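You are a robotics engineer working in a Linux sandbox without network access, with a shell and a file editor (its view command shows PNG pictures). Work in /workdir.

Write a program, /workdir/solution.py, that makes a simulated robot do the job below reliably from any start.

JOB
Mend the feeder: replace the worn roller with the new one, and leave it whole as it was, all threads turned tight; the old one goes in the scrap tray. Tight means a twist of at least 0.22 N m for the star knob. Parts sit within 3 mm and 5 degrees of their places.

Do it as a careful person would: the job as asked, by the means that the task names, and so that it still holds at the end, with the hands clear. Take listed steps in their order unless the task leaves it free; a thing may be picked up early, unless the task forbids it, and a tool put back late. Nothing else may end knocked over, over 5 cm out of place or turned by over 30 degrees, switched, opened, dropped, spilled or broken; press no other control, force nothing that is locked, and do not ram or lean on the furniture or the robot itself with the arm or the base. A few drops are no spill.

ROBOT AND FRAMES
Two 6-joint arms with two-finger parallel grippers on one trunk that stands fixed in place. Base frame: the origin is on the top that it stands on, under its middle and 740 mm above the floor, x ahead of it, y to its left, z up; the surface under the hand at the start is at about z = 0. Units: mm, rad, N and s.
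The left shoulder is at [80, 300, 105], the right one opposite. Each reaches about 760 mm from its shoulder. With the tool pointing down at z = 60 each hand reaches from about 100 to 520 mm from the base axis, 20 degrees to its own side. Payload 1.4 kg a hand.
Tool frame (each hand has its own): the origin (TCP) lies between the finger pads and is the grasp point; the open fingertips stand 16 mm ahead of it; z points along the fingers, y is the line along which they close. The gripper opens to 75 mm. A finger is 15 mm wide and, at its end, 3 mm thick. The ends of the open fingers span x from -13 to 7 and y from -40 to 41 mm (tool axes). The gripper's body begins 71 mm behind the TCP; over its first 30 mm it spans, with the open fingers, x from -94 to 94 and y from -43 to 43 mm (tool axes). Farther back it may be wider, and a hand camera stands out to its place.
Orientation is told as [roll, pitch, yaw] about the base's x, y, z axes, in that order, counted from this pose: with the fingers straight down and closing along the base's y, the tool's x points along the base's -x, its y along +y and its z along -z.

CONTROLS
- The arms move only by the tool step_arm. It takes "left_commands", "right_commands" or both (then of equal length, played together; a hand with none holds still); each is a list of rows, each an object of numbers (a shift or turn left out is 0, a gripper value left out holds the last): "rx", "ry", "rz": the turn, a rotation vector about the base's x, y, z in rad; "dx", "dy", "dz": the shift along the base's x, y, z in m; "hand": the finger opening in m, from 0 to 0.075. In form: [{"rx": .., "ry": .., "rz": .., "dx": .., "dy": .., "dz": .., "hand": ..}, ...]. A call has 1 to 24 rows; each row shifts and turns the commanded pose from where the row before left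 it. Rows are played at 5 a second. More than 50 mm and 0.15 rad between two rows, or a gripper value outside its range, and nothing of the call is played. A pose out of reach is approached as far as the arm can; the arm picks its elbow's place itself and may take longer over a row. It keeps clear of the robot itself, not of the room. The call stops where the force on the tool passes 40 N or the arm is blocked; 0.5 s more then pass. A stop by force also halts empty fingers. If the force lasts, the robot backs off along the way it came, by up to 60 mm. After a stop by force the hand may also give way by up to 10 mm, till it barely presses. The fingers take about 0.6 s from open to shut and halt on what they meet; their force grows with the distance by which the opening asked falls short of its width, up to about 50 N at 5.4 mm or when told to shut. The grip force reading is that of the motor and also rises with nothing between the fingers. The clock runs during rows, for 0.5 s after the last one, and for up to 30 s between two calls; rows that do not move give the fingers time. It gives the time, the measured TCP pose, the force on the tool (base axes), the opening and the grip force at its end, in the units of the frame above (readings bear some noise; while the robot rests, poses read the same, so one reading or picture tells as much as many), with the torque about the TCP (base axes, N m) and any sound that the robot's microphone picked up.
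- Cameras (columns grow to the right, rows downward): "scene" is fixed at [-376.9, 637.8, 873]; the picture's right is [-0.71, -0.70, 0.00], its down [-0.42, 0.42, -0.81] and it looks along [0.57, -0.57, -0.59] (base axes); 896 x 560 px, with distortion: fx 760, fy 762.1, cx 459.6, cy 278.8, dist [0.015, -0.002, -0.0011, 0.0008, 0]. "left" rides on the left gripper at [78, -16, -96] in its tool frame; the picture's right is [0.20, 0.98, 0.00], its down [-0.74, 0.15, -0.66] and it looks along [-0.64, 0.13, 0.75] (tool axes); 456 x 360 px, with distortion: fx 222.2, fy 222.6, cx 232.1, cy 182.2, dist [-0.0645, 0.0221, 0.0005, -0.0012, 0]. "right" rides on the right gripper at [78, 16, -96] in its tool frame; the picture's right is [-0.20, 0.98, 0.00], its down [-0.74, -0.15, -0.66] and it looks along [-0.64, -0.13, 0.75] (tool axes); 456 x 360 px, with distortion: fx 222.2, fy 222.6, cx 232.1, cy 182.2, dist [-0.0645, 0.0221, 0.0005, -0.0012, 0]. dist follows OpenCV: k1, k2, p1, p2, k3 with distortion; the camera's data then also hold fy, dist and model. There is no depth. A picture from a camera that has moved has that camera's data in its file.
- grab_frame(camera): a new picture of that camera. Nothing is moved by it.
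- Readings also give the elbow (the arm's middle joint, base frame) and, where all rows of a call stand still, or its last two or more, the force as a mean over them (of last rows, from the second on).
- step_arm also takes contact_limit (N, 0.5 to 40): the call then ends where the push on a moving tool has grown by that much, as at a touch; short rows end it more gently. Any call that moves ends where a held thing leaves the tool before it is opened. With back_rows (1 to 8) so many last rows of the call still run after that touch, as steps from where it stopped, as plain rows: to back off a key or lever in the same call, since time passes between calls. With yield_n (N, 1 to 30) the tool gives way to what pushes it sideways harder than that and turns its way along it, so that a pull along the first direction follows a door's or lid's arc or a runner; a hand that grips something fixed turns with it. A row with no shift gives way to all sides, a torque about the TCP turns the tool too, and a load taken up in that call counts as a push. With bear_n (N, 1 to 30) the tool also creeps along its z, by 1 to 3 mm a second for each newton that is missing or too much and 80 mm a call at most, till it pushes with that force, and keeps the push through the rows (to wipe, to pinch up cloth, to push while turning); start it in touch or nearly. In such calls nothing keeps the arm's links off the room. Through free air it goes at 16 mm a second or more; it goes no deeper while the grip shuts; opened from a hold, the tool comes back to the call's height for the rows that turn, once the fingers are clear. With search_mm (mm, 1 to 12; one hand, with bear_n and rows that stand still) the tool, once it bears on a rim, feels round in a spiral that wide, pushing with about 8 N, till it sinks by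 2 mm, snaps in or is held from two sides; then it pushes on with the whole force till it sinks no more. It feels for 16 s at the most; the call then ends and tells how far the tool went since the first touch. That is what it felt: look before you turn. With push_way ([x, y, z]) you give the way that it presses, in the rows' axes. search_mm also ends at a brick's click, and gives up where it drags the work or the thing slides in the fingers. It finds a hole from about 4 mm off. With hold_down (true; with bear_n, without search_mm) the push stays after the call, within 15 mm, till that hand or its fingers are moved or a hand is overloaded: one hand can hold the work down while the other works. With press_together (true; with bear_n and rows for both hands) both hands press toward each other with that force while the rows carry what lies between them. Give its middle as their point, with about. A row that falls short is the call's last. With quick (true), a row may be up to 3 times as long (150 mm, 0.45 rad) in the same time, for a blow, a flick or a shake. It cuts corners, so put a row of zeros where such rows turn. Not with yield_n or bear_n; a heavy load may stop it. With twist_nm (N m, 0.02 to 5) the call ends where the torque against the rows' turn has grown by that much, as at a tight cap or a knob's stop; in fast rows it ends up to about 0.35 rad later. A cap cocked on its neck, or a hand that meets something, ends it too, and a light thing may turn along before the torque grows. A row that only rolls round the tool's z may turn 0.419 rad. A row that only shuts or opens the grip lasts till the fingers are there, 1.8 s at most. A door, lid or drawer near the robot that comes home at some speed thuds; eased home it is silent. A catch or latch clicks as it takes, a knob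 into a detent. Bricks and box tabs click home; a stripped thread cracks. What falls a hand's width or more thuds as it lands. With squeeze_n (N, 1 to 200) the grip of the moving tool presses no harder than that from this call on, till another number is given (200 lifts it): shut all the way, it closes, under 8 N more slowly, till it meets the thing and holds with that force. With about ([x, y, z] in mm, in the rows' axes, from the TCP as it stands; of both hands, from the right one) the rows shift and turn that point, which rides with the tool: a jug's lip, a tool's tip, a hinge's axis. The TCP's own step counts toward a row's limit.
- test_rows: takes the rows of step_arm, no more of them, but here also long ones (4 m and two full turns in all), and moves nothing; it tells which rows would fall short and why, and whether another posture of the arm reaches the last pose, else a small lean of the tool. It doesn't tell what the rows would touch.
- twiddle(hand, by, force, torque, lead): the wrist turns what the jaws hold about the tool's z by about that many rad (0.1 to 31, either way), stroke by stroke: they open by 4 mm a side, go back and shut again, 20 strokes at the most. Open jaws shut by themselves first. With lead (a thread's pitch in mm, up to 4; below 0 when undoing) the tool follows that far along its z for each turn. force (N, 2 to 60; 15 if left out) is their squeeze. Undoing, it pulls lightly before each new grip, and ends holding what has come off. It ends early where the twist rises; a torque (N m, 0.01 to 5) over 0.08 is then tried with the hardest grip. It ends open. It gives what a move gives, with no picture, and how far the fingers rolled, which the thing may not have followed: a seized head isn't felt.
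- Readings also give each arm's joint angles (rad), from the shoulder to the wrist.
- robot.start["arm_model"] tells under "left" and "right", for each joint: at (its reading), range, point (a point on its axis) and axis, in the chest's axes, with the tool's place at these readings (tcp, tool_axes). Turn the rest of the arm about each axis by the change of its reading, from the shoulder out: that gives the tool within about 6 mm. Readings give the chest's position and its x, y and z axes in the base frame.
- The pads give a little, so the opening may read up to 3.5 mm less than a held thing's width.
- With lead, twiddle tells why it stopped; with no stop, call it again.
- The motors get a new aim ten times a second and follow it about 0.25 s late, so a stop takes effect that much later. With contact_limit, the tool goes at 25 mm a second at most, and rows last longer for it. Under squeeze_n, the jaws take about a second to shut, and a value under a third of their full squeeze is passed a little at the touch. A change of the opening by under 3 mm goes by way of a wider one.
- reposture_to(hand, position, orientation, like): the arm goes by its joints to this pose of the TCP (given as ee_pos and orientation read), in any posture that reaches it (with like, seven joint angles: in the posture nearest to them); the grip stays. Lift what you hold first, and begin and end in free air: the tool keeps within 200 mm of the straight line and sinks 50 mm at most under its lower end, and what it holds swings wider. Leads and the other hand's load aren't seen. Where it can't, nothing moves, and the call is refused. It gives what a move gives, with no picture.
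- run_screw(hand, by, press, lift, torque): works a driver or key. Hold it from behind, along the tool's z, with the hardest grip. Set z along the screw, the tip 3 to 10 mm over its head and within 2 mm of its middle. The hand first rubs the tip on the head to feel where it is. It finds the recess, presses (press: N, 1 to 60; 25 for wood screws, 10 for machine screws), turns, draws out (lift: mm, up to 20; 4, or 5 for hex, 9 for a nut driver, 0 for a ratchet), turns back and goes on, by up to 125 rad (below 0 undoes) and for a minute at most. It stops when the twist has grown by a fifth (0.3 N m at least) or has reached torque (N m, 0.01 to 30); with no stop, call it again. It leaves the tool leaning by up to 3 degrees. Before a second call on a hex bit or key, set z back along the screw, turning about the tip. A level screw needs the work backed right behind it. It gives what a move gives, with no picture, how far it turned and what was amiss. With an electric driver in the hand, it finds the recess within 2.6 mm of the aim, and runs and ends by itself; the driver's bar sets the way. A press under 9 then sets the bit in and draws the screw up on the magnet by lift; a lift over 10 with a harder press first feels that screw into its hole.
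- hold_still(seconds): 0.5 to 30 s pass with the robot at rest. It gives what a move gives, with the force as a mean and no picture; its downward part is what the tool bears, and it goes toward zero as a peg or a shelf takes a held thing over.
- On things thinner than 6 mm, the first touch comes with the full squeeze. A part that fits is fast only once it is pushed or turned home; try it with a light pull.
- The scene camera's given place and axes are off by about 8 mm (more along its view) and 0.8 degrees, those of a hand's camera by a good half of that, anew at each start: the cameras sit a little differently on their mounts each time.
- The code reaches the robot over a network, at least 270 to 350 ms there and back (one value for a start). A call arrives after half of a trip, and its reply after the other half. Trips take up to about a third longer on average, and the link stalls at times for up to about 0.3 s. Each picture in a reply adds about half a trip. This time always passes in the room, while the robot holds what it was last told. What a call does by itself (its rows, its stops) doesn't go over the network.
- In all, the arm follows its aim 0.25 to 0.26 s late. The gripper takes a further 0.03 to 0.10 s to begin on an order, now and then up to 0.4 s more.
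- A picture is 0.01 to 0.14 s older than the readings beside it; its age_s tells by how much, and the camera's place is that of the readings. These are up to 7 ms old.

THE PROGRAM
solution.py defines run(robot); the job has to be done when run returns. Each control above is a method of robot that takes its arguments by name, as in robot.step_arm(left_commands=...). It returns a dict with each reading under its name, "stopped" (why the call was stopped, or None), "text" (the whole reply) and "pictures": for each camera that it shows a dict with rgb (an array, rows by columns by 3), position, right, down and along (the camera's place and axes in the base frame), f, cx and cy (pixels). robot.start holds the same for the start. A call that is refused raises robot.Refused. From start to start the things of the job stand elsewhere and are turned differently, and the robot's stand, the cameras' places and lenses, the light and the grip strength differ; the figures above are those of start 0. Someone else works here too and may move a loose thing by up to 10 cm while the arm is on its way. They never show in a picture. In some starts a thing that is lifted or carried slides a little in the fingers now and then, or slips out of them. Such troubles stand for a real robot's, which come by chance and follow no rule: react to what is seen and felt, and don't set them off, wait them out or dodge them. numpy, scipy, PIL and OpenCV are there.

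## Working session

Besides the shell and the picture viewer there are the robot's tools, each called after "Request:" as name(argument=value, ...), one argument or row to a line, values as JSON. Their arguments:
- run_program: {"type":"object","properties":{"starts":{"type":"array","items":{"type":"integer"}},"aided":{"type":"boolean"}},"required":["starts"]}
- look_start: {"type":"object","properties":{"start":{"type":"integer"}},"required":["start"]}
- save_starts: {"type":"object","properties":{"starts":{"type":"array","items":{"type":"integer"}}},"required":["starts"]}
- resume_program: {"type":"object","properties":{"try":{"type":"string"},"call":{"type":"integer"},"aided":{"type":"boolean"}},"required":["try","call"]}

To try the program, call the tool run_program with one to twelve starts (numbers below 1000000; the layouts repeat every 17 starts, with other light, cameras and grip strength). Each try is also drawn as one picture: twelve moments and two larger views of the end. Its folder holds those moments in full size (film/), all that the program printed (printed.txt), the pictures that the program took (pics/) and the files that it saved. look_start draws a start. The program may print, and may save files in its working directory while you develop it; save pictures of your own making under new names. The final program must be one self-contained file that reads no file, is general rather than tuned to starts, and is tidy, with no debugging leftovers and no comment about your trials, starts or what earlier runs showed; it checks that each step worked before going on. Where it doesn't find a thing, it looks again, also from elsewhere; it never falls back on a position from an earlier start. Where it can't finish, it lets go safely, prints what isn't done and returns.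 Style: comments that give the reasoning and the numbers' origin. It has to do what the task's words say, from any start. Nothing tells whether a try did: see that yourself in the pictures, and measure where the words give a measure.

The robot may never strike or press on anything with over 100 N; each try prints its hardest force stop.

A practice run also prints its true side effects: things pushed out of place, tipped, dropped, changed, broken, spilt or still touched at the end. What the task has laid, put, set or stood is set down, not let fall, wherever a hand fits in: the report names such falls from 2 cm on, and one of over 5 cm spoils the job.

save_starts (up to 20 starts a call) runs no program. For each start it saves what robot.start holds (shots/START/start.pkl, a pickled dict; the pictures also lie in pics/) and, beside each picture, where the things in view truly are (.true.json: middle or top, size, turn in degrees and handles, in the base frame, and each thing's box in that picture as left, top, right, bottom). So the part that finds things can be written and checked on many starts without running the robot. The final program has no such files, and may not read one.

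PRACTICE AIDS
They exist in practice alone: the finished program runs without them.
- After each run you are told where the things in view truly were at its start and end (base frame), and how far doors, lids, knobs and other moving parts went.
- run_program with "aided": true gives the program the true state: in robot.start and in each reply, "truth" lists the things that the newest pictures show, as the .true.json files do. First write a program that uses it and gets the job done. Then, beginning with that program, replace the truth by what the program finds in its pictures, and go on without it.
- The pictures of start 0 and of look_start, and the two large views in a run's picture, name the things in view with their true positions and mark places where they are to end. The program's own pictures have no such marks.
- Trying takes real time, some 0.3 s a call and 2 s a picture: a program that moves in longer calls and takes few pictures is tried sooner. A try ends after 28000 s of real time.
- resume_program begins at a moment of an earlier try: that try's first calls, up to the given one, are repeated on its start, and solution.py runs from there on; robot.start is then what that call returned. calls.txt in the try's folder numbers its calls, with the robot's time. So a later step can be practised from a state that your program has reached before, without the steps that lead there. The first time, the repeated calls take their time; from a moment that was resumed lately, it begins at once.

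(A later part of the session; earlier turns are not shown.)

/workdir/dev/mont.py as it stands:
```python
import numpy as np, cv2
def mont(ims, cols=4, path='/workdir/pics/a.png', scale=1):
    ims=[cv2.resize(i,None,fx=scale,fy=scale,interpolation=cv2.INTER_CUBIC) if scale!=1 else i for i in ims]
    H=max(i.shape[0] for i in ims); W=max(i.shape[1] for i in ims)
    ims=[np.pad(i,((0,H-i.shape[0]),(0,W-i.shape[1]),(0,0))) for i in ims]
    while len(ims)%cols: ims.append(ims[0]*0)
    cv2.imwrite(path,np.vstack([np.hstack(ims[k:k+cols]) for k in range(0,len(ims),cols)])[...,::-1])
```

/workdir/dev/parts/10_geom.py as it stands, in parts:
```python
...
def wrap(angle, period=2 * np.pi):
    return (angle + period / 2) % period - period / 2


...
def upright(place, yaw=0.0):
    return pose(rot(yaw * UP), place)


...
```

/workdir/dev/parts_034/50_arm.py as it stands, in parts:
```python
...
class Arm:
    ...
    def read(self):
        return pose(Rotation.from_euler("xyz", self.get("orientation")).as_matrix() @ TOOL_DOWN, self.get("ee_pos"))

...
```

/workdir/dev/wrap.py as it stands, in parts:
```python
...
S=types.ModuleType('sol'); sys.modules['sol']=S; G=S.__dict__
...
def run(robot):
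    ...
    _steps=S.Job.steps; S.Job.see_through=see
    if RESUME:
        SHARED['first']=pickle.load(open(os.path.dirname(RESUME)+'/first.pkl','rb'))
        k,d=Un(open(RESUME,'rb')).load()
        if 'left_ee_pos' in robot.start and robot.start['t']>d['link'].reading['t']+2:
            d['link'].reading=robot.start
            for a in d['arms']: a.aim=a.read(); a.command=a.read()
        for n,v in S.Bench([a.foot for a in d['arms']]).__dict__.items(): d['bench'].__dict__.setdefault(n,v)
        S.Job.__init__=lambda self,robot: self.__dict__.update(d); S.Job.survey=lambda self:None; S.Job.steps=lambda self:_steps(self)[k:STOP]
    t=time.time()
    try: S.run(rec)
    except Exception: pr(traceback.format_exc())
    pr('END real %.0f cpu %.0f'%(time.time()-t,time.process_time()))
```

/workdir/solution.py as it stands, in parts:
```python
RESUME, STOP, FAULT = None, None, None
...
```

```bash
cd /workdir/dev; cat parts/50_arm.py; cat many2.sh dev.sh build.py
```

```text
# ---------------------------------------------------------------- one arm

class Trouble(Exception):
    """A step that did not work."""


TURNING_ROOM = 200      # nearer to its foot than this, a hand that turns may swing its camera against the arm


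def as_row(shift, turn, width=None):
    row = dict(zip(("dx", "dy", "dz", "rx", "ry", "rz"), map(float, np.r_[shift / 1000, turn])))
    return row if width is None else dict(row, hand=float(np.clip(width, 0, 75)) / 1000)


class Arm:
    """Moves one arm in true coordinates. Its readings are off by degrees, mostly through offsets in
    the wrist's joints; a Kalman filter learns these from pictures of the feeder."""

    # Spread of the filter's unknowns: joints 1 and 4 to 6 (rad), shift (mm) and tilt (rad) of the
    # arm's foot, shift and turn of the tool, sag of joints 2 to 4, and a rest that holds only nearby.
    SPREAD = np.array([0.015, 0.035, 0.03, 0.055] + [16, 16, 1.5] + [0.012] * 2 + [0.8] * 3 + [0.004] * 3
                      + [0.005] * 3 + [0.8] * 3 + [0.004] * 3)

    # How far each joint's friction lets it trail the command (rad), measured on small moves.
    PLAY = np.array([2.5, 8.5, 7.5, 3.3, 3, 3.3]) / 1000

    def __init__(self, link, side):
        self.link, self.side = link, side
        start = link.reading
        self.chain = Chain(start["arm_model"][side], np.array(start["chest position"]))
        self.foot = self.chain.points[0] * [1, 1, 0]
        self.mount = inv(self.read()) @ View(start["pictures"][side]).given
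        self.start_rates = self.chain.rates(self.chain.rest)[:3, 3:]
        self.errors, self.doubt = np.zeros(len(self.SPREAD)), np.diag(self.SPREAD ** 2)
        self.last_fix = self.read()
        # Where the tool should read, each joint's lead on that, and where the rows so far have put the command.
        self.aim, self.slack, self.command = self.read(), np.zeros(6), self.read()
        self.spare = 0.012      # the way (rad) that the command leaves to each joint
        self.fell_short = self.too_near = False      # the last call ended early; it did so to spare the robot itself
        self.held, self.closed_to = None, None
        self.in_hand = self.taken_as = self.settled_as = None      # its pose in the tool: now, at first, since it last slid
        self.calibrated = False

    def get(self, name):
        return self.link.reading[f"{self.side}_{name}"]

    def read(self):
        return pose(Rotation.from_euler("xyz", self.get("orientation")).as_matrix() @ TOOL_DOWN, self.get("ee_pos"))

    def joints(self):
        return np.array(self.get("joint angles"))[self.chain.used]

    def width(self):
        return self.get("width")

    # -- from readings to the truth and back

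    def nearness(self, T):
        shift, turn = gap(self.last_fix, T)
        return np.exp(-(np.linalg.norm(shift) + 100 * np.linalg.norm(turn)) / 80)

    def error_rates(self, q, nearness):
        """How each unknown shifts and turns the tool (a twist about the TCP) at joint angles q."""
        T, points, axes = self.chain.forward(q)
        J, tcp, none = self.chain.jacobian(T, points, axes), T[:3, 3], np.zeros((3, 3))
        wrist = J[:, 3:] - np.vstack([self.start_rates, none])     # the TCP reads right in the start pose
        tilt = np.vstack([np.cross(np.eye(3)[:2], tcp - points[0]).T, np.eye(3)[:, :2]])
        masses = [(points[1] + points[2]) / 2, (points[2] + points[3]) / 2, (points[5] + tcp) / 2]
        sag = [J[:, k] * sum(np.cross(m - points[k], -UP) @ axes[k] for m in masses[k - 1:]) / 400 for k in (1, 2, 3)]
        return np.column_stack([J[:, 0], wrist, np.eye(6)[:, :3], tilt, np.vstack([T[:3, :3], none]),
                                np.vstack([none, T[:3, :3]]), *sag, np.eye(6) * nearness])

    def true(self):
        return self.as_true(self.read(), self.joints())

    def as_read(self, T):
        """What the arm will read when the tool is truly at T."""
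        guess, q = T, None
        for _ in range(2):
            q = self.chain.solve(guess, q)
            twist = self.error_rates(self.joints() if q is None else q, self.nearness(guess)) @ self.errors
            guess = pose(rot(-twist[3:]) @ T[:3, :3], T[:3, 3] - twist[:3])
        return guess

    def as_true(self, T, q):
        return twist_pose(self.error_rates(q, self.nearness(T)) @ self.errors, T[:3, 3]) @ T

    def settle_doubt(self):
        """Lets the nearby rest fade by the way gone since the last fix; returns the rates here."""
        keep = np.r_[np.ones(len(self.errors) - 6), np.full(6, self.nearness(self.read()))]
        self.errors = self.errors * keep
        self.doubt = self.doubt * np.outer(keep, keep) + np.diag((1 - keep ** 2) * self.SPREAD ** 2)
        self.doubt[-6:, -6:] += np.diag([0.3] * 3 + [0.001] * 3) ** 2
        self.last_fix = self.read()
        return self.error_rates(self.joints(), 1.0)

    def learn(self, rates, twist, info):
        """Takes in that a picture, with this information, moved the tool by this twist from true()."""
        before = rates @ self.doubt @ rates.T
        self.errors = self.errors + self.doubt @ rates.T @ np.linalg.solve(before, twist)
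        gain = self.doubt @ rates.T @ np.linalg.solve(np.eye(6) + info @ before, info)
        self.doubt = self.doubt - gain @ rates @ self.doubt
        self.doubt = (self.doubt + self.doubt.T) / 2

    def doubt_feeder(self, T, turn):
        """Allows for a feeder that is turned from T by about this much: to the arm, that is a turn of
        its first joint and a shift of its foot."""
        way = np.zeros(len(self.errors))
        way[0], way[4:6] = self.chain.axes[0, 2], np.cross(UP, self.foot - T[:3, 3])[:2]
        self.doubt = self.doubt + turn ** 2 * np.outer(way, way)

    def shed_error(self):
        """Drops the errors of the first joint and the foot's place, which are truly the feeder's, and
        gives the motion that this makes of all that the arm has measured."""
        error = twist_pose(np.r_[self.errors[4:6], 0, self.chain.axes[0] * self.errors[0]], self.foot)
        self.errors[[0, 4, 5]] = 0
        return inv(error)

    # -- reach

    def heading(self, place):
        return np.arctan2(place[1] - self.foot[1], place[0] - self.foot[0])

    def distance(self, place):
        return np.linalg.norm((np.asarray(place) - self.foot)[..., :2], axis=-1)

    def around(self, heading, distance, z):
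        return self.foot + [distance * np.cos(heading), distance * np.sin(heading), z]

    def room(self, q):
        """The least way (rad) that any joint has left. The controller keeps the readings within their
        ranges; the true angles meet their stops 0.04 beyond, which comes first where a joint reads low."""
        room = self.chain.room(q)
        if 0 < room < 0.2:
            true = q + np.linalg.solve(self.chain.rates(q), self.error_rates(q, 0.0) @ self.errors)
            room = min(room, self.chain.room(true) + 0.025)
        return room

    def reaches(self, T, room=0.04, spare=0.0):
        """Whether a true pose is in reach (with a spare lean), with room left for later corrections."""
        return self.room(self.chain.solve(self.leaned(self.as_read(T), spare))) > room

    def let_near(self, T):
        """Whether the controller lets the hand come to a true pose. It keeps the hand some 40 mm off the
        robot itself, so it is asked wherever the hand comes within 140 mm of a foot's or the post's axis."""
        points = apply(T, self.skin(75))[:, None, :2]
        if np.linalg.norm(points - self.foot[:2] * [[1, 1], [1, -1], [0, 0]], axis=2).min() > 140:
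            return True
        T, heading = self.as_read(T), self.heading(T[:3, 3])
        halfway = (heading + self.heading(self.command[:3, 3])) / 2
        way = [self.command, tool_pose(self.around(halfway, 220, 175), halfway),
               pose(T[:3, :3], self.around(heading, max(self.distance(T[:3, 3]), TURNING_ROOM), T[2, 3] + 60)), T]
        rows = [as_row(*gap(a, b)) for a, b in zip(way, way[1:])]
        falling_short = self.link.call("test_rows", **{f"{self.side}_commands": rows})["text"].partition("(")[0]
        return str(len(rows)) not in falling_short

    def leaned(self, T, angle, pivot=None):
        """The pose with the fingers leaned away from the arm's foot, which gains reach and height.
        It turns about the pivot (tool frame), or about the TCP."""
        axis = np.cross(unit((T[:3, 3] - self.foot) * [1, 1, 0]), UP)
        return twist_pose(np.r_[0, 0, 0, axis * angle], T[:3, 3] if pivot is None else apply(T, pivot)) @ T

    def least_lean(self, T, room=0.02, pivot=None, most=0.7):
        """The least outward lean at which a pose (as read) leaves each joint this much room, with
        the joint angles there; (inf, None) where no lean up to the most helps."""
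        low, high = 0.0, np.inf
        for angle in [a for a in (0.0, 0.05, 0.15, 0.3, 0.5) if a < most] + [most]:
            q = self.chain.solve(self.leaned(T, angle, pivot))
            if self.room(q) >= room:
                high = angle
                break
            low = angle
        if high > most:
            return np.inf, None
        while high - low > 0.008:
            middle = (low + high) / 2
            trial = self.chain.solve(self.leaned(T, middle, pivot), q)
            low, high, q = (low, middle, trial) if self.room(trial) >= room else (middle, high, q)
        return high, q

    # -- moving

    def play(self, rows, **options):
        """Plays rows of (shift in mm, turn, opening in mm or None)."""
        commands = [as_row(*row) for row in rows]
        for shift, turn, _ in rows:
            self.command = pose(rot(turn) @ self.command[:3, :3], self.command[:3, 3] + shift)
        for first in range(0, len(commands), 24):
            reply = self.link.call("step_arm", **{f"{self.side}_commands": commands[first:first + 24]}, **options)
            self.fell_short, self.too_near = "out of reach" in reply["text"], "would meet" in reply["text"]
            self.spare += 0.015 * (self.fell_short and not self.too_near)
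            if reply["stopped"] or self.fell_short:
                self.aim, self.slack, self.command = self.read(), np.zeros(6), self.read()
                return False
        return True

    def drive(self, steps, **options):
        """Goes on from the last command through steps of (pose as read, opening), a row each where
        the row limits allow. Each joint is led by its play in the way that it moves."""
        pivot = self.in_hand[:3, 3] if self.held else None
        longest = 3.0 if options.get("quick") else 1.0
        aim, slack, rows = self.aim, self.slack, []
        command = twist_pose(self.chain.rates(self.joints()) @ slack, aim[:3, 3]) @ aim
        # Sag and friction keep the true command up to 10 mm off that; it is the one that must stay in reach.
        lead, lead_turn = gap(command, self.command)

        def commanded(T):
            return pose(rot(lead_turn) @ T[:3, :3], T[:3, 3] + lead)

        before = self.chain.solve(commanded(aim), self.joints())
        for aim, width in steps:
            lean, q = self.least_lean(commanded(aim), self.spare, pivot)
            if q is None:
                raise Trouble(f"the {self.side} arm cannot reach {np.round(aim[:3, 3])}")
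            aim = self.leaned(aim, lean, pivot)
            moved = q - (q if before is None else before)
            slack, before = np.where(np.abs(moved) > 0.0015, np.sign(moved) * self.PLAY, slack), q
            goal = twist_pose(self.chain.rates(q) @ slack, aim[:3, 3]) @ aim
            shift, turn = gap(command, goal)
            count = int(np.ceil(max(np.linalg.norm(shift) / 48, np.linalg.norm(turn) / 0.146, 1e-6) / longest))
            rows += [(shift / count, turn / count, width)] * count
            command = goal
        self.aim, self.slack = aim, slack
        return self.play(rows, **options)

    def anchor(self):
        """In free air the tool is where it has been told to be: this takes up sag and load."""
        self.aim = self.read()

    def line(self, start, goal, pace):
        """Steps along a straight line between two poses (as read), at most pace mm each."""
        shift, turn = gap(start, goal)
        count = int(np.ceil(max(np.linalg.norm(shift) / pace, np.linalg.norm(turn) / 0.12, 1e-6)))
        return [(pose(rot(turn * k / count) @ start[:3, :3], start[:3, 3] + shift * k / count), None)
                for k in range(1, count + 1)]

    def move(self, T, pace=20.0, **options):
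        """Straight to a true pose, from free air."""
        self.anchor()
        return self.press(T, pace, **options)

    def press(self, T, pace=5.0, **options):
        """The same from the last command, so that the way that a contact holds back is not added again."""
        return self.drive(self.line(self.aim, self.as_read(T), pace), **options)

    def grip(self, width, **options):
        return self.play([(np.zeros(3), np.zeros(3), width)], **options)

    def hold(self, part, in_hand, width):
        self.held, self.closed_to, part.state = part, width, "held"
        self.in_hand = self.taken_as = self.settled_as = in_hand

    def items(self, T=None):
        """The gripper and what it holds, as they stand now or with the tool at T."""
        T = self.true() if T is None else T
        held = [Item("held", self.held.solids, T @ self.in_hand)] if self.held else []
        return gripper_items(T, self.width()) + held

    def skin(self, width):
        """Points all over the gripper (tool frame), with its camera: a 20 mm cube, just behind the lens, on a stalk."""
        camera = apply(self.mount, [0, 0, -10])
        return np.vstack([BODY_SKIN, camera + BALL * 0.45, np.linspace([16, 0, -98], camera + 8 * UP, 8)]
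                         + [FINGER_SKIN[side] + [0, side * width / 2, 0] for side in (-1, 1)])

    def links(self):
        """The arm from its foot to its wrist, and its camera, for what it hides or could be taken for."""
        _, joints, axes = self.chain.forward(self.joints())
        bend = unit(np.cross(axes[2], joints[3] - joints[2]))
        ends = np.vstack([self.foot, joints[1:3], joints[2] + 60 * bend * np.sign(bend[2]), joints[3:]])      # the forearm is cranked
        limbs = [Solid(np.vstack([a + BALL, b + BALL]), "black") for a, b in zip(ends, ends[1:])]
        limbs.append(Solid((self.true() @ self.mount)[:3, 3] + BALL / 2, "black"))
        return [Item("robot", limbs, np.eye(4)), Item("robot", FOOT_PLATE, pose(None, self.foot))]


class Link:
    """The robot, with its newest reading and the bench's colour in each camera."""

    def __init__(self, robot):
        self.robot, self.reading, self.bench = robot, robot.start, {}

    def call(self, control, **arguments):
        try:
            reply = getattr(self.robot, control)(**arguments)
        except self.robot.Refused as refusal:
            raise Trouble(f"{control} was refused: {refusal}") from None
        if "left_ee_pos" in reply:
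            self.reading = reply
        return reply

    def view(self, camera, picture=None):
        """The bench keeps its hue in a camera. So a picture that gives it another one, because it is
        filled by the worn roller or the collars, goes by the earlier pictures."""
        view = View(picture or self.call("grab_frame", camera=camera)["pictures"][camera])
        raw, so_far = log_colour(view.rgb), self.bench.setdefault(camera, [])
        bench = bench_colour(view, raw)
        so_far += [] if bench is None else [bench]
        usual = np.median(so_far or [(4.8, 0.18, -0.23)], axis=0)
        if bench is None or np.abs(bench - usual)[1:].max() > 0.05:
            bench = usual
        view.colour = (raw - bench).astype(np.float32)
        return view
#!/bin/bash
# many2.sh tag "layouts" seed troubles pitch : one core, logs in /tmp/mk/tag_N.txt
for l in $2; do V=1 nice -n 15 python3 /workdir/dev/mock.py $l $3 ${4:-n} $5 > /tmp/mk/$1_$l.txt 2>&1; done
#!/bin/bash
# dev.sh [RESUME] [STOP] [FAULT]: makes solution.py the tracing wrapper
printf 'RESUME, STOP, FAULT = %s, %s, %s\nexec(open("/workdir/dev/wrap.py").read())\n' "${1:-None}" "${2:-None}" "${3:-None}" > /workdir/solution.py
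import glob,re
text=open('/workdir/dev/head.txt').read()+'\n\n\n'.join(open(f).read().strip('\n') for f in sorted(glob.glob('/workdir/dev/parts/*.py')))+'\n'
compile(text,'solution.py','exec'); open('/workdir/solution.py','w').write(text); print(text.count('\n'),'lines')
```

```bash
cd /workdir/dev; cat mock.py; cat lib.py; cat /workdir/solution.py
```

```text
# usage: mock.py layout seed [troubles: m(ove) s(lide) d(rop)] [pitch deg]
import os
os.environ['OMP_NUM_THREADS']=os.environ['OPENBLAS_NUM_THREADS']='1'
exec(open('/workdir/dev/lib.py').read())
cv2.setNumThreads(1)
COL=dict(bench=0,green=-.35,blue=-.5,red=-.4,black=-1.4,alu=.2,steel=-.3,white=.3,worn=-.5,brass=-.3)
def rgb_of(m):
    a,b=np.array(MATERIALS[m][2:4])+[0.2,-0.26]; g=4.95+COL[m]-(a+b)/3
    return np.exp([g+a,g,g+b])-8
def mockfingers(T,w,mir):
    it=[Item('hand',[block([-85,-60,-95],[10,60,-66],'black')],T)]
    for s in (-1,1): it.append(Item('hand',MF[(s,mir)],T@pose(None,[0,s*w/2,0])))
    return it
MF={}
for mir in (0,1):
  for s in (-1,1):
    L=FINGER_LINES[-s if mir else s]*[1,-1 if mir else 1,1]
    MF[(s,mir)]=[Solid([L[1],L[2],L[3],L[4],[6,0,-12.5],[-32,s*1.2,-12.5]],'black'),Solid([L[0],L[1],[6,0,-12.5],[-32,s*1.2,-12.5],L[5],[6,s*2,-60],[-59,s*20,-50]],'black')]
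class Obj(Item):
    def __init__(s,name,kind,T): super().__init__(name,kind.solids,T); s.kind=kind; s.turns=None; s.on=None
class MArm: pass
class Mock:
    class Refused(Exception): pass
    def __init__(s,lay,seed,tr='',pitch=None):
        s.rng=rng=np.random.default_rng(seed*100+lay); s.st=st=pickle.load(open(f'/workdir/shots/{lay}/start.pkl','rb')); s.t=0; s.calls=0; s.pics=0; s.tr=tr; s.said=set(); s.mock_time=0
        f,n,t=LAY[lay]; s.F=F=upright([*f,0]); s.frame=Item('frame',FRAME,F)
        s.objs=[Obj('worn' if i==1 else 'roller',WORN if i==1 else ROLLER,F@q) for i,q in enumerate(ROLLER_SEATS)]+[Obj('collar%d'%i,COLLAR,F@q) for i,q in enumerate(COLLAR_SEATS)]+[Obj('bar',BAR,F@BAR_SEATS[0])]+[Obj('knob%d'%i,KNOB,F@q@upright([0,0,0],rng.uniform(0,1))) for i,q in enumerate(KNOB_SEATS)]
        for o in s.objs:
            o.on=o.T[:2,3].copy()
            if o.kind is KNOB: o.turns=-0.04
        s.objs+=[Obj('new',ROLLER,upright([*n,0])),Obj('tray',TRAY,upright([*t,0],rng.uniform(0,6)))]
        d=rng.uniform(72,170); s.leaf=Item('leaflet',[Solid([[x,y,z] for y in(-210,210) for x,z in((d,0),(d+140,265),(d+190,0))],'white')],F)
        s.feet=Item('feet',[rod(45,0,90,'black',(60,y),sides=12) for y in(-300,300)]+[rod(45,0,45,'steel',(0,0),sides=12)],np.eye(4))
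        s.arms={}
        class L: reading=st
        for h in('left','right'):
            a=MArm(); m=Arm(L,h); a.m=m; a.h=h
            e=rng.normal(size=len(m.SPREAD))*np.array([.003,.03,.03,.05,2,2,1,.01,.01]+[.6]*3+[.003]*3+[.004]*3+[0]*6)
            if pitch is not None: e[1]=np.radians(pitch)
            m.errors=e; a.cmd=m.read(); a.q=m.joints(); a.qf=a.q.copy(); a.read=m.read(); a.true=m.as_true(a.read,a.q); a.w=a.wc=75.; a.held=None; a.force=np.zeros(3); a.mz=0
            a.mount=twist_pose(np.r_[rng.normal(size=3)*2.5,rng.normal(size=3)*.003],m.mount[:3,3])@m.mount; s.arms[h]=a
        g=View(st['pictures']['scene']).given; s.scene=twist_pose(np.r_[rng.normal(size=3)*5,rng.normal(size=3)*.008],g[:3,3])@g
        s.rays={c:unit(View(p).rays(cells(View(p),1)[0])).astype(np.float32) for c,p in st['pictures'].items()}
        s.start=s.reading(); s.start['arm_model']=st['arm_model']; s.start['chest position']=st['chest position']; s.start['pictures']={c:s.picture(c) for c in s.rays}
        s.move_left=2*tr.count('m'); s.drop_at=int(os.environ.get('DROP',rng.integers(1,11))) if 'd' in tr else -1; s.lifts=0
    def say(s,*a):
        k=' '.join(map(str,a[:3]))
        if k not in s.said: s.said.add(k); print('   MOCK t=%.0f'%s.t,*a)
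    def picture(s,c):
        t0=time.time(); p=dict(s.st['pictures'][c]); items=[s.frame,s.leaf,s.feet]+s.objs
        if c=='scene': T=s.scene
        else:
            a=s.arms[c]; T=a.true@a.mount; g=a.read@a.m.mount; p.update(position=g[:3,3],right=g[:3,0],down=g[:3,1],along=g[:3,2])
        for a in s.arms.values(): items=items+mockfingers(a.true,a.w,a.h=='right')
        v=View(p); v.T=T; H,W=v.height,v.width; rays=(s.rays[c]@T[:3,:3].T.astype(np.float32)).reshape(H,W,3); o=T[:3,3]
        depth=np.where(rays[...,2]<-.05,-o[2]/np.minimum(rays[...,2],-.05),1e5); im=np.where((depth<2500)[...,None],rgb_of('bench'),rgb_of('steel')).astype(np.float32)
        for it in items:
            lo=apply(inv(it.T),o); M=inv(T)@it.T
            for so in it.solids:
                L=apply(M,so.points)
                if L[:,2].max()<5: continue
                if L[:,2].min()<5: x0,y0,x1,y1=0,0,W,H
                else:
                    px=L[:,:2]/L[:,2:]*v.K[0,0]+v.K[:2,2]; m=3+0.09*np.abs(px-v.K[:2,2]).max()*(c!='scene')+(c=='scene')*3; x0,y0=np.clip(px.min(0)-m,0,[W,H]).astype(int); x1,y1=np.clip(px.max(0)+m+1,0,[W,H]).astype(int)
                if x1<=x0 or y1<=y0: continue
                d=so.hit(lo,rays[y0:y1,x0:x1].reshape(-1,3)@it.T[:3,:3]).reshape(y1-y0,x1-x0); m=d<depth[y0:y1,x0:x1]
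                depth[y0:y1,x0:x1][m]=d[m]; im[y0:y1,x0:x1][m]=rgb_of(so.material)
        im=cv2.GaussianBlur(im,(0,0),0.7); im+=s.rng.standard_normal(im.shape,dtype=np.float32)*1.5; p['rgb']=np.clip(im,0,255).astype(np.uint8); s.pics+=1; s.mock_time+=time.time()-t0
        return p
    def grab_frame(s,camera): s.t+=0.55; s.calls+=1; return dict(stopped=None,text='',pictures={camera:s.picture(camera)})
    def reading(s,stopped=None,text=''):
        r=dict(t=round(s.t,1),stopped=stopped,text=text)
        for h,a in s.arms.items():
            q=np.zeros(7); q[a.m.chain.used]=a.q
            r.update({h+'_ee_pos':a.read[:3,3].round(1),h+'_orientation':Rotation.from_matrix(a.read[:3,:3]@TOOL_DOWN).as_euler('xyz').round(3),h+'_width':round(a.w,1),h+'_finger_force':min(50,9*max(a.w-a.wc,0)),h+'_joint angles':q.round(3),h+'_contact_force':a.force,h+'_ft_torque':[0,0,a.mz+0.07+s.rng.normal()*.03]})
        return r
    def support(s,o,T):
        "lowest allowed underside height for o at T, and its axis if guided"
        if tilt_of(T)<0.2 and o.kind is not TRAY:
            pins=STUDS if o.kind is KNOB else (0,) if o.kind is BAR else SHAFTS
            for y in pins:
                c=apply(s.F,[0,y,0])[:2]; e=np.linalg.norm(T[:2,3]-c)+(115*abs(wrap(yaw_of(T)-yaw_of(s.F)-np.pi/2,np.pi)) if o.kind is BAR else 0)
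                if e<12 or o.on is not None and np.allclose(o.on,c):
                    top=108 if o.kind in(KNOB,BAR) else 95.5
                    if (o.on is not None or e<1.5 and tilt_of(T)<.05):
                        z=105 if o.kind is KNOB else 83 if o.kind is BAR else max([22]+[p.T[2,3]+p.kind.size[2]-.4*(p.kind is not COLLAR) for p in s.objs if p is not o and p.kind in(ROLLER,WORN,COLLAR) and p.on is not None and np.allclose(p.on,c) and p.T[2,3]<T[2,3]+8])
                        return z,c,top
                    return top,None,top
        tr=s.objs[-1]; z=4 if np.abs(apply(inv(tr.T),T[:3,3])[:2]).max()<65 else 0
        l=apply(inv(s.F),apply(T,o.kind.middle))
        if abs(l[0])<50 and abs(l[1])<145: z=16.3
        return z+T[2,3]-apply(T,o.kind.skin)[:,2].min(),None,0
    def selfhit(s,a,T,q):
        P=apply(T,a.m.skin(a.w)); J=a.m.chain.forward(q)[1]
        def seg(u,v): d=v-u; t=np.clip((P-u)@d/(d@d),0,1); return np.linalg.norm(P-u-t[:,None]*d,axis=1).min()
        return seg(J[1],J[2])<48 or min(seg(np.array([60,y,0.]),np.array([60,y,105.])) for y in(-300,300))<66 or seg(np.zeros(3),105*UP)<62
    def test_rows(s,left_commands=None,right_commands=None):
        a=s.arms['left' if left_commands else 'right']; T=a.cmd; s.t+=.35; s.calls+=1; s.tests=getattr(s,'tests',0)+1; rows=left_commands or right_commands
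        for r in rows: T=pose(rot([r[x] for x in('rx','ry','rz')])@T[:3,:3],T[:3,3]+[1000*r[x] for x in('dx','dy','dz')])
        q=a.m.chain.solve(T)
        return dict(stopped=None,text='left hand would fall short: row %d (row)'%len(rows) if a.m.chain.room(q)<0 or s.selfhit(a,T,q) else 'every row is in reach')
    def settle(s,a):
        m=a.m; q=m.chain.solve(a.cmd,a.q); s.why=''
        if m.chain.room(q)<0: return False
        if a.cmd is not a.read and s.selfhit(a,a.cmd,q): s.why=" would meet the robot's body"; return False
        a.qf=np.clip(a.qf,q-m.PLAY*1.1,q+m.PLAY*1.1); free=m.chain.forward(a.qf)[0]; T=m.as_true(free,a.qf); T0=T.copy(); o=a.held; a.mz=0
        if o is not None:
            P=T@a.rel
            if o.turns is not None:
                d=wrap(yaw_of(P)-yaw_of(o.T)); nt=o.turns+d/2/np.pi; back=0
                if nt<0 and d<=2e-3: a.mz=-nt*360*0.022
                o.turns=nt; a.on_turn=d; o.T=upright([*o.on,97+1.25*max(nt,0)+0.4*(nt>1)],yaw_of(P)); T=shifted(T,o.T[:3,3]-P[:3,3])
                if nt>6.03: o.turns=None; o.free_yaw=0
                if a.mz>0.9: s.say('overtight',o.name,a.mz)
            else:
                z,c,top=s.support(o,P)
                if P[2,3]<z: T=shifted(T,(z-P[2,3])*UP)
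                zz=max(z,P[2,3])
                if c is not None and zz<top: o.on=c; T=shifted(T,np.r_[c-P[:2,3],0]*max(0,1-0.5/max(np.linalg.norm(c-P[:2,3]),1e-6)))
                else: o.on=None
                d=wrap(yaw_of(T@a.rel)-yaw_of(o.T)); o.T=T@a.rel
                if o.kind is KNOB and o.on is not None and zz<=105.05 and d<0:
                    o.free_yaw=getattr(o,'free_yaw',0)+d
                    if o.free_yaw<-.4: o.turns=6.0; o.free_yaw=0
        low=apply(T,np.vstack([MF[(k,a.h=='right')][0].points+[0,k*a.w/2,0] for k in(-1,1)]))[:,2].min()
        if low<0: T=shifted(T,-low*UP); s.say('tips','on','bench',round(low,1))
        if o is not None and o.turns is None: o.T=T@a.rel
        a.true=T; a.force=(T-T0)[:3,3]*.8; a.read=shifted(free,(T-T0)[:3,3]); a.q=m.chain.solve(a.read,a.qf)
        if a.q is None: a.q=a.qf
        return True
    def collide(s,a):
        pts=[('hand',apply(a.true,a.m.skin(a.w)))]
        if a.held is not None and a.held.on is None: pts.append((a.held.name,apply(a.held.T,a.held.kind.skin)))
        if pts[0][1][:,2].min()<-3: s.say('COLLISION','hand','bench',pts[0][1][:,2].min().round(1))
        for nm,P in pts:
            lo,hi=P.min(0),P.max(0)
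            for it in [s.frame,s.leaf,s.feet]+s.objs:
                if it is a.held: continue
                L=None
                for so in it.solids:
                    c=apply(it.T,so.middle)
                    if np.linalg.norm(np.maximum(np.maximum(lo-c,c-hi),0))>so.radius: continue
                    if L is None: L=apply(inv(it.T),P)
                    n=L[np.linalg.norm(L-so.middle,axis=1)<so.radius]
                    if len(n) and (pen:=-(n@so.planes[:,:3].T+so.planes[:,3]).max(1).min())>2.2: s.say('COLLISION',nm,it.name,round(pen,1),a.true[:3,3])
    def fingers(s,a):
        if a.held is not None and a.wc>a.w+1:
            o=a.held; a.held=None; s.release(o)
        if a.held is None:
            if a.wc<a.w:
                for o in s.objs:
                    L=apply(inv(a.true)@o.T,o.kind.skin); c=apply(inv(a.true)@o.T,o.kind.middle)
                    if o.kind is BAR and abs(x:=apply(inv(o.T)@a.true,GRIP_POINT)[0])<130: c=apply(inv(a.true)@o.T,[x,0,7])
                    if abs(c[0])<14 and abs(c[1])<12 and -12<c[2]<28 and np.ptp(L[:,1])>a.wc:
                        w=np.ptp(L[:,1]); 
                        if o.kind is KNOB and tilt_of(o.T)<.2:
                            d=wrap(yaw_of(a.true)-yaw_of(o.T),np.pi/3)
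                            if abs(d)<.2:
                                o.T=o.T@upright([0,0,0],d); w=32.6
                                if o.turns is not None: o.turns+=d/2/np.pi
                        if o.kind is BAR: o.T=o.T@upright([0,0,0],wrap(yaw_of(a.true)-yaw_of(o.T),np.pi)); w=32
                        if np.hypot(c[0],c[1])>3.5 and tilt_of(o.T)<.2 and tilt_of(a.true@pose(TOOL_DOWN))<.1: s.say('grip off',o.name,c)
                        a.held=o; a.rel=shifted(inv(a.true)@o.T,[0,-c[1],0]); a.w=w-.4; a.z0=a.true[2,3]; a.counted=False; return
            a.w=max(a.wc,0)
    def release(s,o,drop=False):
        if o.turns is not None: return
        T=o.T; t=tilt_of(T)
        if o.on is None:
            rests=o.kind.rests+([r@twist_pose(np.r_[0,0,0,np.pi,0,0],o.kind.middle) for r in o.kind.rests[:1]] if o.kind is not KNOB else [])
            r=min(rests,key=lambda r:abs(tilt_of(r)-t)); c=apply(T,o.kind.middle); low=apply(T,o.kind.skin)[:,2].min()
            yaw=yaw_of(T) if tilt_of(r)<.1 else np.arctan2(T[1,2],T[0,2])+np.pi/2
            if drop:
                r=o.kind.rests[s.rng.integers(len(o.kind.rests))]; yaw+=s.rng.normal()*(.2 if o.kind is BAR else 2)
                for k in range(999):
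                    c2=c+np.r_[s.rng.normal(size=2)*(30+k),0]; P=apply(upright(c2*[1,1,0],yaw)@r,o.kind.skin); l=apply(inv(s.F),P)
                    free=all(np.linalg.norm((P-p.T[:3,3])[:,:2],axis=1).min()>p.kind.size[0]*.7+5 for p in s.objs if p is not o and p.on is None) and np.linalg.norm(P[:,None,:2]-[[60,300],[60,-300],[0,0]],axis=2).min()>70
                    if not((l[:,0]>-55)&(abs(l[:,1])<150)).any() and l[:,0].max()<40 and free: break
                    if o.kind is not BAR and abs(l[:,0].mean())<42 and abs(l[:,1].mean())<125 and all(np.linalg.norm(l[:,:2].mean(0)-[0,y])>rr+o.kind.size[0]*.6 for y,rr in((-115,11),(115,11),(-60,25),(0,25),(60,25))): break
                c=c2
            elif low>8: s.say('FALL',o.name,low)
            if o.kind is not KNOB and tilt_of(r)>3: r=o.kind.rests[0]
            T=upright(c*[1,1,0],yaw)@r
        else: T=upright(T[:3,3],yaw_of(T))
        o.T=shifted(T,(s.support(o,T)[0]-T[2,3])*UP)
    def trouble(s,a):
        o=a.held
        if o is not None and o.turns is None and (o.on is None or o.kind is not KNOB) and a.true[2,3]>a.z0+12:
            if not a.counted: a.counted=True; s.lifts+=1
            if s.lifts==s.drop_at and s.rng.random()<(.15 if o.on is None else .06): a.held=None; a.w=a.wc; s.drop_at=-1; s.release(o,True); print('   MOCK drop',o.name,o.T[:3,3],np.degrees(tilt_of(o.T))); return True
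            if 's' in s.tr and o.on is None and s.rng.random()<.012:
                tw=np.r_[s.rng.normal()*2,0,abs(s.rng.normal())*2,0,s.rng.normal()*.06,0]; a.rel=twist_pose(tw,GRIP_POINT)@a.rel; print('   MOCK slide',o.name,tw)
        if os.environ.get('BAR') and s.objs[6].on is None and s.objs[6] is not a.held and a.true[2,3]>100 and not hasattr(s,'bar_set'): x,y,w=map(float,os.environ['BAR'].split(',')); s.objs[6].T=upright([x,y,0],np.radians(w)); s.bar_set=1
        if s.move_left and s.t>60:
            for o in s.objs:
                if o.on is None and all(b.held is not o for b in s.arms.values()) and 90<np.linalg.norm((a.true-o.T)[:2,3])<130 and s.rng.random()<.02 and not(o.name in('tray','worn') and s.objs[1].on is None and s.objs[1] is not a.held):
                    for k in range(99):
                        d=np.r_[s.rng.uniform(-70,70,2),0]; P=apply(o.T,o.kind.skin)+d; l=apply(inv(s.F),P)
                        if not((l[:,0]>-70)&(abs(l[:,1])<165)).any() and l[:,0].max()<40 and all(np.linalg.norm((P[:,None]-apply(p.T,p.kind.skin)[::7])[...,:2],axis=2).min()>25 for p in s.objs if p is not o and p.on is None) and np.linalg.norm(P[:,None,:2]-[[60,300],[60,-300],[0,0]],axis=2).min()>55 and P[:,0].min()>-60 and not(a.held is not None and a.held.kind is BAR): o.T=shifted(o.T,d); s.move_left-=1; print('   MOCK moved',o.name,d); return
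    def step_arm(s,left_commands=None,right_commands=None,quick=False,contact_limit=None,twist_nm=None,squeeze_n=None):
        t0=time.time(); s.calls+=1; s.t+=.85; a=s.arms['left' if left_commands else 'right']; rows=left_commands or right_commands; k=3 if quick else 1; stop=None; text=''
        assert 1<=len(rows)<=24
        f0=np.linalg.norm(a.force); m0=a.mz
        for r in rows:
            d=np.array([r.get(x,0) for x in('dx','dy','dz')])*1000; w=np.array([r.get(x,0) for x in('rx','ry','rz')])
            assert np.linalg.norm(d)<=50*k and np.linalg.norm(w)<=.15*k and 0<=r.get('hand',0)<=.075
            s.t+=max(.2,np.linalg.norm(d)/25 if contact_limit else 0)+(.4 if len(rows)==1 and 'hand' in r else 0)
            if 'hand' in r: a.wc=r['hand']*1000; s.fingers(a)
            a.cmd=pose(rot(w)@a.cmd[:3,:3],a.cmd[:3,3]+d)
            if not s.settle(a): text='out of reach'+s.why; s.say('OUT','of','reach'+s.why,a.cmd[:3,3])
            s.collide(a)
            if s.trouble(a): stop='thing left'
            f=np.linalg.norm(a.force)
            if f>40 or contact_limit and f-f0>contact_limit: stop='force'; print('   MOCK force stop',a.force,a.true[:3,3])
            if twist_nm and a.mz-m0>twist_nm: stop='twist'; a.cmd=pose(rot((a.mz/0.022/57.3)*UP)@a.read[:3,:3],a.read[:3,3]); s.settle(a); break
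            if stop or text: a.cmd=a.read; s.settle(a); break
        s.mock_time+=time.time()-t0
        return s.reading(stop,text)
    def verdict(s):
        o={p.name:p for p in s.objs}; bad=[]
        for n,seat in (('new',ROLLER_SEATS[1]),('collar1',COLLAR_SEATS[1]),('bar',BAR_SEATS[0]),('knob0',KNOB_SEATS[0]),('knob1',KNOB_SEATS[1])):
            if np.linalg.norm((o[n].T-s.F@seat)[:3,3])>2: bad.append(n)
        if o['bar'].T[:3,0]@(s.F@BAR_SEATS[0])[:3,0]<0: bad.append('bar turned')
        if np.abs(apply(inv(o['tray'].T),o['worn'].T[:3,3])[:2]).max()>45: bad.append('worn')
        tq=[round(float(-(o[k].turns or 0)*360*.022),2) for k in('knob0','knob1')]
        return ('FAIL',bad) if bad or min(tq)<.22 else 'OK',tq
if __name__=='__main__':
    A=sys.argv; m=Mock(int(A[1]),int(A[2]),A[3] if len(A)>3 else '',float(A[4]) if len(A)>4 else None); t=time.time()
    if os.environ.get('V'): exec(open('/workdir/dev/spy.py').read())
    _p=print
    def print(*a):
        if not(a and a[0]=='done:') or os.environ.get('V'): _p('%.0f'%m.t,*a,flush=True)
    run(m); _p('RESULT',A[1:],m.verdict(),'tests',getattr(m,'tests',0),'sim %.0f calls %d pics %d cpu %.0f (mock %.0f)'%(m.t,m.calls,m.pics,time.time()-t-m.mock_time,m.mock_time))
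import glob,time,pickle,json,sys
sys.path.insert(0,'/workdir/dev')
for _f in sorted(glob.glob('/workdir/dev/parts/*.py')): exec(compile(open(_f).read(),_f,'exec'))
from mont import *
np.set_printoptions(precision=2,suppress=True,linewidth=200)
_bench={}
def mkview(pic,key=None):
    v=View(pic); raw=log_colour(v.rgb); b=bench_colour(v,raw)
    if b is None: b=_bench[key]
    _bench[key]=b; v.colour=(raw-b).astype(np.float32); v.bench=b; return v
def thing(truth,name,near=None):
    c=[t for t in truth if t['name']==name and 'centre' in t]
    if near is not None: c.sort(key=lambda t:np.linalg.norm(np.array(t['centre'])[:2]-np.array(near)[:2]))
    return c[0] if c else None
def draw(v,targets,items,k=1,gamma=0.7):
    a=cv2.resize((255*(v.rgb/255.)**gamma).astype('uint8'),None,fx=k,fy=k,interpolation=cv2.INTER_CUBIC)
    e=visible_edges(v,targets,items,2.5) if targets else None
    if e is not None:
        off,found=find_edges(v,e[1],e[2],e[3],2)
        for u,g in zip(e[1],found&(np.abs(off)<1)): cv2.circle(a,tuple(((u+0.5)*k-0.5).round().astype(int).tolist()),0 if k<3 else 1,(0,255,0) if g else (255,0,0),-1)
    return a
LAY={0:((370,-50),(387,272),(395,-341)),1:((370,50),(203,98),(246,-147)),2:((370,300),(324,503),(226,122)),3:((270,300),(126,509),(193,38)),4:((320,250),(202,508),(166,39)),5:((370,50),(357,286),(206,-167)),6:((370,250),(350,496),(300,-91)),7:((370,50),(242,107),(255,-141)),8:((320,300),(211,426),(223,20)),9:((320,300),(134,441),(155,48)),10:((370,50),(354,341),(209,-226)),11:((320,200),(255,461),(275,-47)),12:((320,250),(201,410),(319,-23)),13:((370,150),(215,49),(223,-136)),14:((370,50),(273,200),(416,-234)),15:((370,150),(196,204),(293,-160)),16:((370,200),(236,478),(264,-119))}
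def load(run):
    f=open(f'/workdir/runs/{run}/log.pkl','rb'); L=[]
    try:
        while True: L.append(pickle.load(f))
    except EOFError: pass
    pic=None
    for e in L:
        if e['what']=='call' and e['name']=='grab_frame': pic=e['reply']['pictures']; tr=e['reply'].get('truth')
        if e['what']=='look': e['pic']=pic[e['side']]; e['truth']=tr
    return L
def look_at(L,n):
    e=[e for e in L if e['what']=='look' and e['n']==n][0]; v=mkview(e['pic'],e['side']); v.T=e['T']
    items=[Item('feeder',FRAME,e['frame'])]+[Item('held' if st=='held' else nm,globals()[k].solids,T) for nm,k,st,T in e['parts'] if st!='lost']
    return e,v,items,gripper_items(e['tool'],e['width'])
def calls(L,a,b):
    for e in L:
        if e['what']=='call' and a<=e['n']<=b and e['name']=='step_arm':
            k=e['args']; h='left' if 'left_commands' in k else 'right'; rows=k[h+'_commands']; r=e['reply']
            print(e['n'],h,len(rows),{x:y for x,y in k.items() if 'comm' not in x},'d',np.round([1000*sum(w.get(x,0) for w in rows) for x in('dx','dy','dz')],1),'rz%.0f'%np.degrees(sum(w.get('rz',0) for w in rows)),
                  '->',r[h+'_ee_pos'],np.degrees(r[h+'_orientation']).round(1),'F',r[h+'_contact_force'],'M',r[h+'_ft_torque'],'w',r[h+'_width'],(r['stopped'] or '')[:40])
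def state(run,n):
    "the job as the wrapper pickled it, without a robot"
    KINDS={k:v for k,v in globals().items() if isinstance(v,Kind)}
    SH={**KINDS,**{k+'.solids':v.solids for k,v in KINDS.items()},'FRAME':FRAME,'robot':None}
    class Un(pickle.Unpickler):
        def persistent_load(s,k): return SH[k]
        def find_class(s,m,k): return globals()[k] if m=='sol' else super().find_class(m,k)
    SH['first']=Un(open(f'/workdir/runs/{run}/first.pkl','rb')).load()
    job=Job.__new__(Job); job.__dict__.update(Un(open(f'/workdir/runs/{run}/state_{n}.pkl','rb')).load()[1]); return job
def view_at(job,L,n):
    "picture n of the log, as the job would have had it"
    c=[e for e in L if e['what']=='call' and e['n']<=n]; job.link.reading=[e for e in c if e['name']!='grab_frame'][-1]['reply']
    cam=c[-1]['args']['camera']; v=job.link.view(cam,c[-1]['reply']['pictures'][cam])
    if cam=='scene': v.robot=job.own_parts(); return job.trued(v)
    e=[e for e in L if e['what']=='look' and e['n']==n][0]; a=job.arms[cam=='right']; a.errors=e['errors']; a.last_fix=a.read(); v.T=e['T']; v.robot=job.own_parts(); return v
RESUME, STOP, FAULT = None, None, None
exec(open("/workdir/dev/wrap.py").read())
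```

```bash
cd /workdir; mkdir -p /tmp/mk; (bash dev/many2.sh r1 "0 3 8 2 12" 1 m > /dev/null 2>&1 &) ; (DROP=3 bash dev/many2.sh r2 "2 4 6 9" 2 d >/dev/null 2>&1 &) ; grep -v "^[0-9]* #[0-9]*      " runs/035_start53/trace.txt | sed -n 1,60p; ls runs/035_start53; sed -n 75,100p runs/035_start53/calls.txt
```

```text
30 #15    calibrate left -> _  1.6s
30 #16    locate new roller _ 0.28 -> True  
30 #16    search new roller _ -> None  
30 #16    locate scrap tray _ 0.28 -> False  
30 #16    locate scrap tray _ 0.28 -> False  
30 #16    locate scrap tray _ 0.28 -> True  
30 #16    search scrap tray _ -> None  
30 #16   STATE 0 call 16
30 #16    winder left knob -> W(left,0,90)  
39 #20    sight_knob W(left,0,90) -> 97.61  
112 #35    pulls_off -> False  
119 #37    pulls_off -> True  
124 #39    carry left _ -> (_,<[270.0, 420.0, 0.0] y75 t0>)  
134 #46    track left left knob -> True  
134 #46    put left <[270.0, 420.0, 0.0] y75 t0> -> None  
134 #46 done: take off the left knob
134 #46   STATE 1 call 46
134 #46    winder right knob -> W(left,0,90)  
143 #50    sight_knob W(left,0,90) -> 97.76  
214 #65    pulls_off -> False  
222 #68    pulls_off -> False  
230 #70    pulls_off -> True  
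235 #72    carry left _ -> (_,<[360.0, 90.0, 0.0] y-30 t0>)  
245 #79    track left right knob -> True  
245 #79    put left <[360.0, 90.0, 0.0] y-30 t0> -> None  
245 #79 done: take off the right knob
245 #79   STATE 2 call 79
245 #79    plan bar _ _ None -> (left,<[0.0, 0.0, 19.0] y180 t0>)  
258 #88    take left bar <[0.0, 0.0, 19.0] y180 t0> -> None  
264 #89    STOP stopped in row 18 (left hand): the held thing left the tool; the commanded pose is now the measured one
264 #89 the bar slipped out of the fingers
268 #93    locate bar _ 0.10 -> False  
268 #94    locate bar _ 0.10 -> False  
274 #96    locate bar _ 0.10 -> False  
278 #98    locate bar _ 0.10 -> True  1.7s
289 #102    locate bar _ 0.28 -> False  1.9s
289 #102    inspect bar -> False  2.3s
296 #104    locate bar _ 0.10 -> False  
300 #106    locate bar _ 0.10 -> True  
310 #110    locate bar _ 0.28 -> False  2.6s
310 #110    inspect bar -> False  3.2s
310 #111    locate bar _ 0.10 -> False  
319 #113    locate bar _ 0.10 -> False  
324 #115    locate bar _ 0.10 -> False  
331 #117    locate bar _ 0.10 -> False  
338 #119    locate bar _ 0.10 -> False  
338 #120    locate bar _ 0.10 -> False  1.6s
349 #123    locate bar _ 0.10 -> False  
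359 #126    locate bar _ 0.10 -> False  
363 #128    locate bar _ 0.10 -> False  
369 #130    locate bar _ 0.10 -> False  
369 #131    locate bar _ 0.10 -> False  1.7s
376 #133    locate bar _ 0.10 -> False  
380 #135    locate bar _ 0.10 -> False  
411 #148    calibrate right -> _  1.8s
415 #150    locate bar _ 0.10 -> False  
420 #152    locate bar _ 0.10 -> False  
420 #153    locate bar _ 0.10 -> False  1.6s
427 #155    locate bar _ 0.10 -> False  
433 #157    locate bar _ 0.10 -> True  
calls.txt
film
film.png
first.pkl
log.pkl
pics
printed.txt
solution.py
state_16.pkl
state_46.pkl
state_79.pkl
trace.txt
75 240.8 s step_arm
76 241.8 s step_arm
77 243.1 s step_arm
78 245.0 s step_arm
79 245.3 s grab_frame
80 249.1 s step_arm
81 249.5 s grab_frame
82 251.8 s step_arm
83 252.1 s grab_frame
84 253.6 s step_arm
85 254.6 s step_arm
86 255.9 s step_arm
87 258.1 s step_arm
88 258.4 s grab_frame
89 263.9 s step_arm
90 264.9 s step_arm
91 266.4 s step_arm
92 268.5 s step_arm
93 268.8 s grab_frame
94 270.2 s grab_frame
95 274.0 s step_arm
96 274.3 s grab_frame
97 278.5 s step_arm
98 278.8 s grab_frame
99 283.7 s step_arm
100 284.0 s grab_frame
```

```bash
cd /workdir; python3 - <<'E'
p='/workdir/dev/wrap.py'; s=open(p).read()
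s=s.replace("        S.Job.__init__=lambda self,robot: self.__dict__.update(d)","""        if FAULT and FAULT.get('lost'):
            nm,at,yaw=FAULT['lost']; p=next(p for p in d['bench'].parts if p.name==nm); p.state,p.fallen,p.T='lost',True,S.upright(at,yaw)
        S.Job.__init__=lambda self,robot: self.__dict__.update(d)""")
open(p,'w').write(s)
E
bash dev/dev.sh '"/workdir/runs/035_start53/state_79.pkl"' 3 '{"lost":("bar",[293,442,120],0.2)}'; cat solution.py
```

```text
RESUME, STOP, FAULT = "/workdir/runs/035_start53/state_79.pkl", 3, {"lost":("bar",[293,442,120],0.2)}
exec(open("/workdir/dev/wrap.py").read())
```

Request:
resume_program(
  try="035_start53",
  call=91,
)

```text
start 53: the program ran to its end; ended at 482 s after 81 calls; force stops 0; side effects: none; picture: runs/036_start53/film.png
truly, at the start (base frame, mm): rubber roller middle [370.0, 360.0, 43.0], turned -90.0 degrees; brass collar middle [370.0, 360.0, 73.0], turned -90.0 degrees; new roller middle [324.0, 503.0, 21.0], turned 179.0 degrees; brass collar middle [370.0, 300.0, 73.0], turned -90.0 degrees; rubber roller middle [370.0, 240.0, 43.0], turned -90.0 degrees; brass collar middle [370.0, 240.0, 73.0], turned -90.0 degrees; bridge bar middle [370.0, 300.0, 90.0], turned -90.0 degrees; star knob middle [370.0, 415.0, 110.0], turned -90.0 degrees; star knob middle [370.0, 185.0, 110.0], turned -90.0 degrees; worn roller middle [370.0, 300.0, 43.0], turned -90.0 degrees; scrap tray middle [226.0, 122.0, 18.0], turned -62.0 degrees; leaflet middle [668.0, 259.0, 133.0], turned -86.0 degrees; edge band roll middle [700.0, -200.0, 11.0], turned -65.0 degrees
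truly, at the end (base frame, mm): rubber roller middle [370.0, 360.0, 43.0], turned -89.0 degrees; brass collar middle [370.0, 360.0, 73.0], turned -89.0 degrees; new roller middle [324.0, 503.0, 21.0], turned 179.0 degrees; brass collar middle [370.0, 300.0, 73.0], turned -90.0 degrees; rubber roller middle [370.0, 240.0, 43.0], turned -90.0 degrees; brass collar middle [370.0, 240.0, 73.0], turned -90.0 degrees; bridge bar middle [270.0, 15.0, 7.0], turned 0.0 degrees; star knob middle [246.0, 411.0, 15.0], turned 30.0 degrees; star knob middle [357.0, 91.0, 13.0], turned -30.0 degrees; worn roller middle [370.0, 300.0, 43.0], turned -90.0 degrees; scrap tray top [226.0, 125.0, 4.0], turned -63.0 degrees; scrap tray middle [226.0, 125.0, 18.0], turned -63.0 degrees
482 #81 the left hand has no clear way to [270.  20. 175.]
482 #81 the left hand has no clear way to [270.  20. 175.]
482 #81 the left hand has no clear way to [270.  20. 175.]
482 #81 the left hand has no clear way to [270.  20. 175.]
482 #81 the left hand has no clear way to [270.  20. 175.]
482 #81 the left hand has no clear way to [270.  20. 175.]
482 #81 giving up, as the left hand has no clear way to [270.  20. 175.]; not done: take off the bar
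482 #81 the left hand has no clear way to [179. 485. 175.]
482 #81 the left hand has no clear way to [179. 485. 175.]
482 #81 the left hand has no clear way to [179. 485. 175.]
482 #81 the left hand has no clear way to [179. 485. 175.]
482 #81 the left hand has no clear way to [179. 485. 175.]
482 #81 the left hand has no clear way to [179. 485. 175.]
482 #81 the hands are not clear: the left hand has no clear way to [179. 485. 175.]
482 #81 END real 304 cpu 71
```

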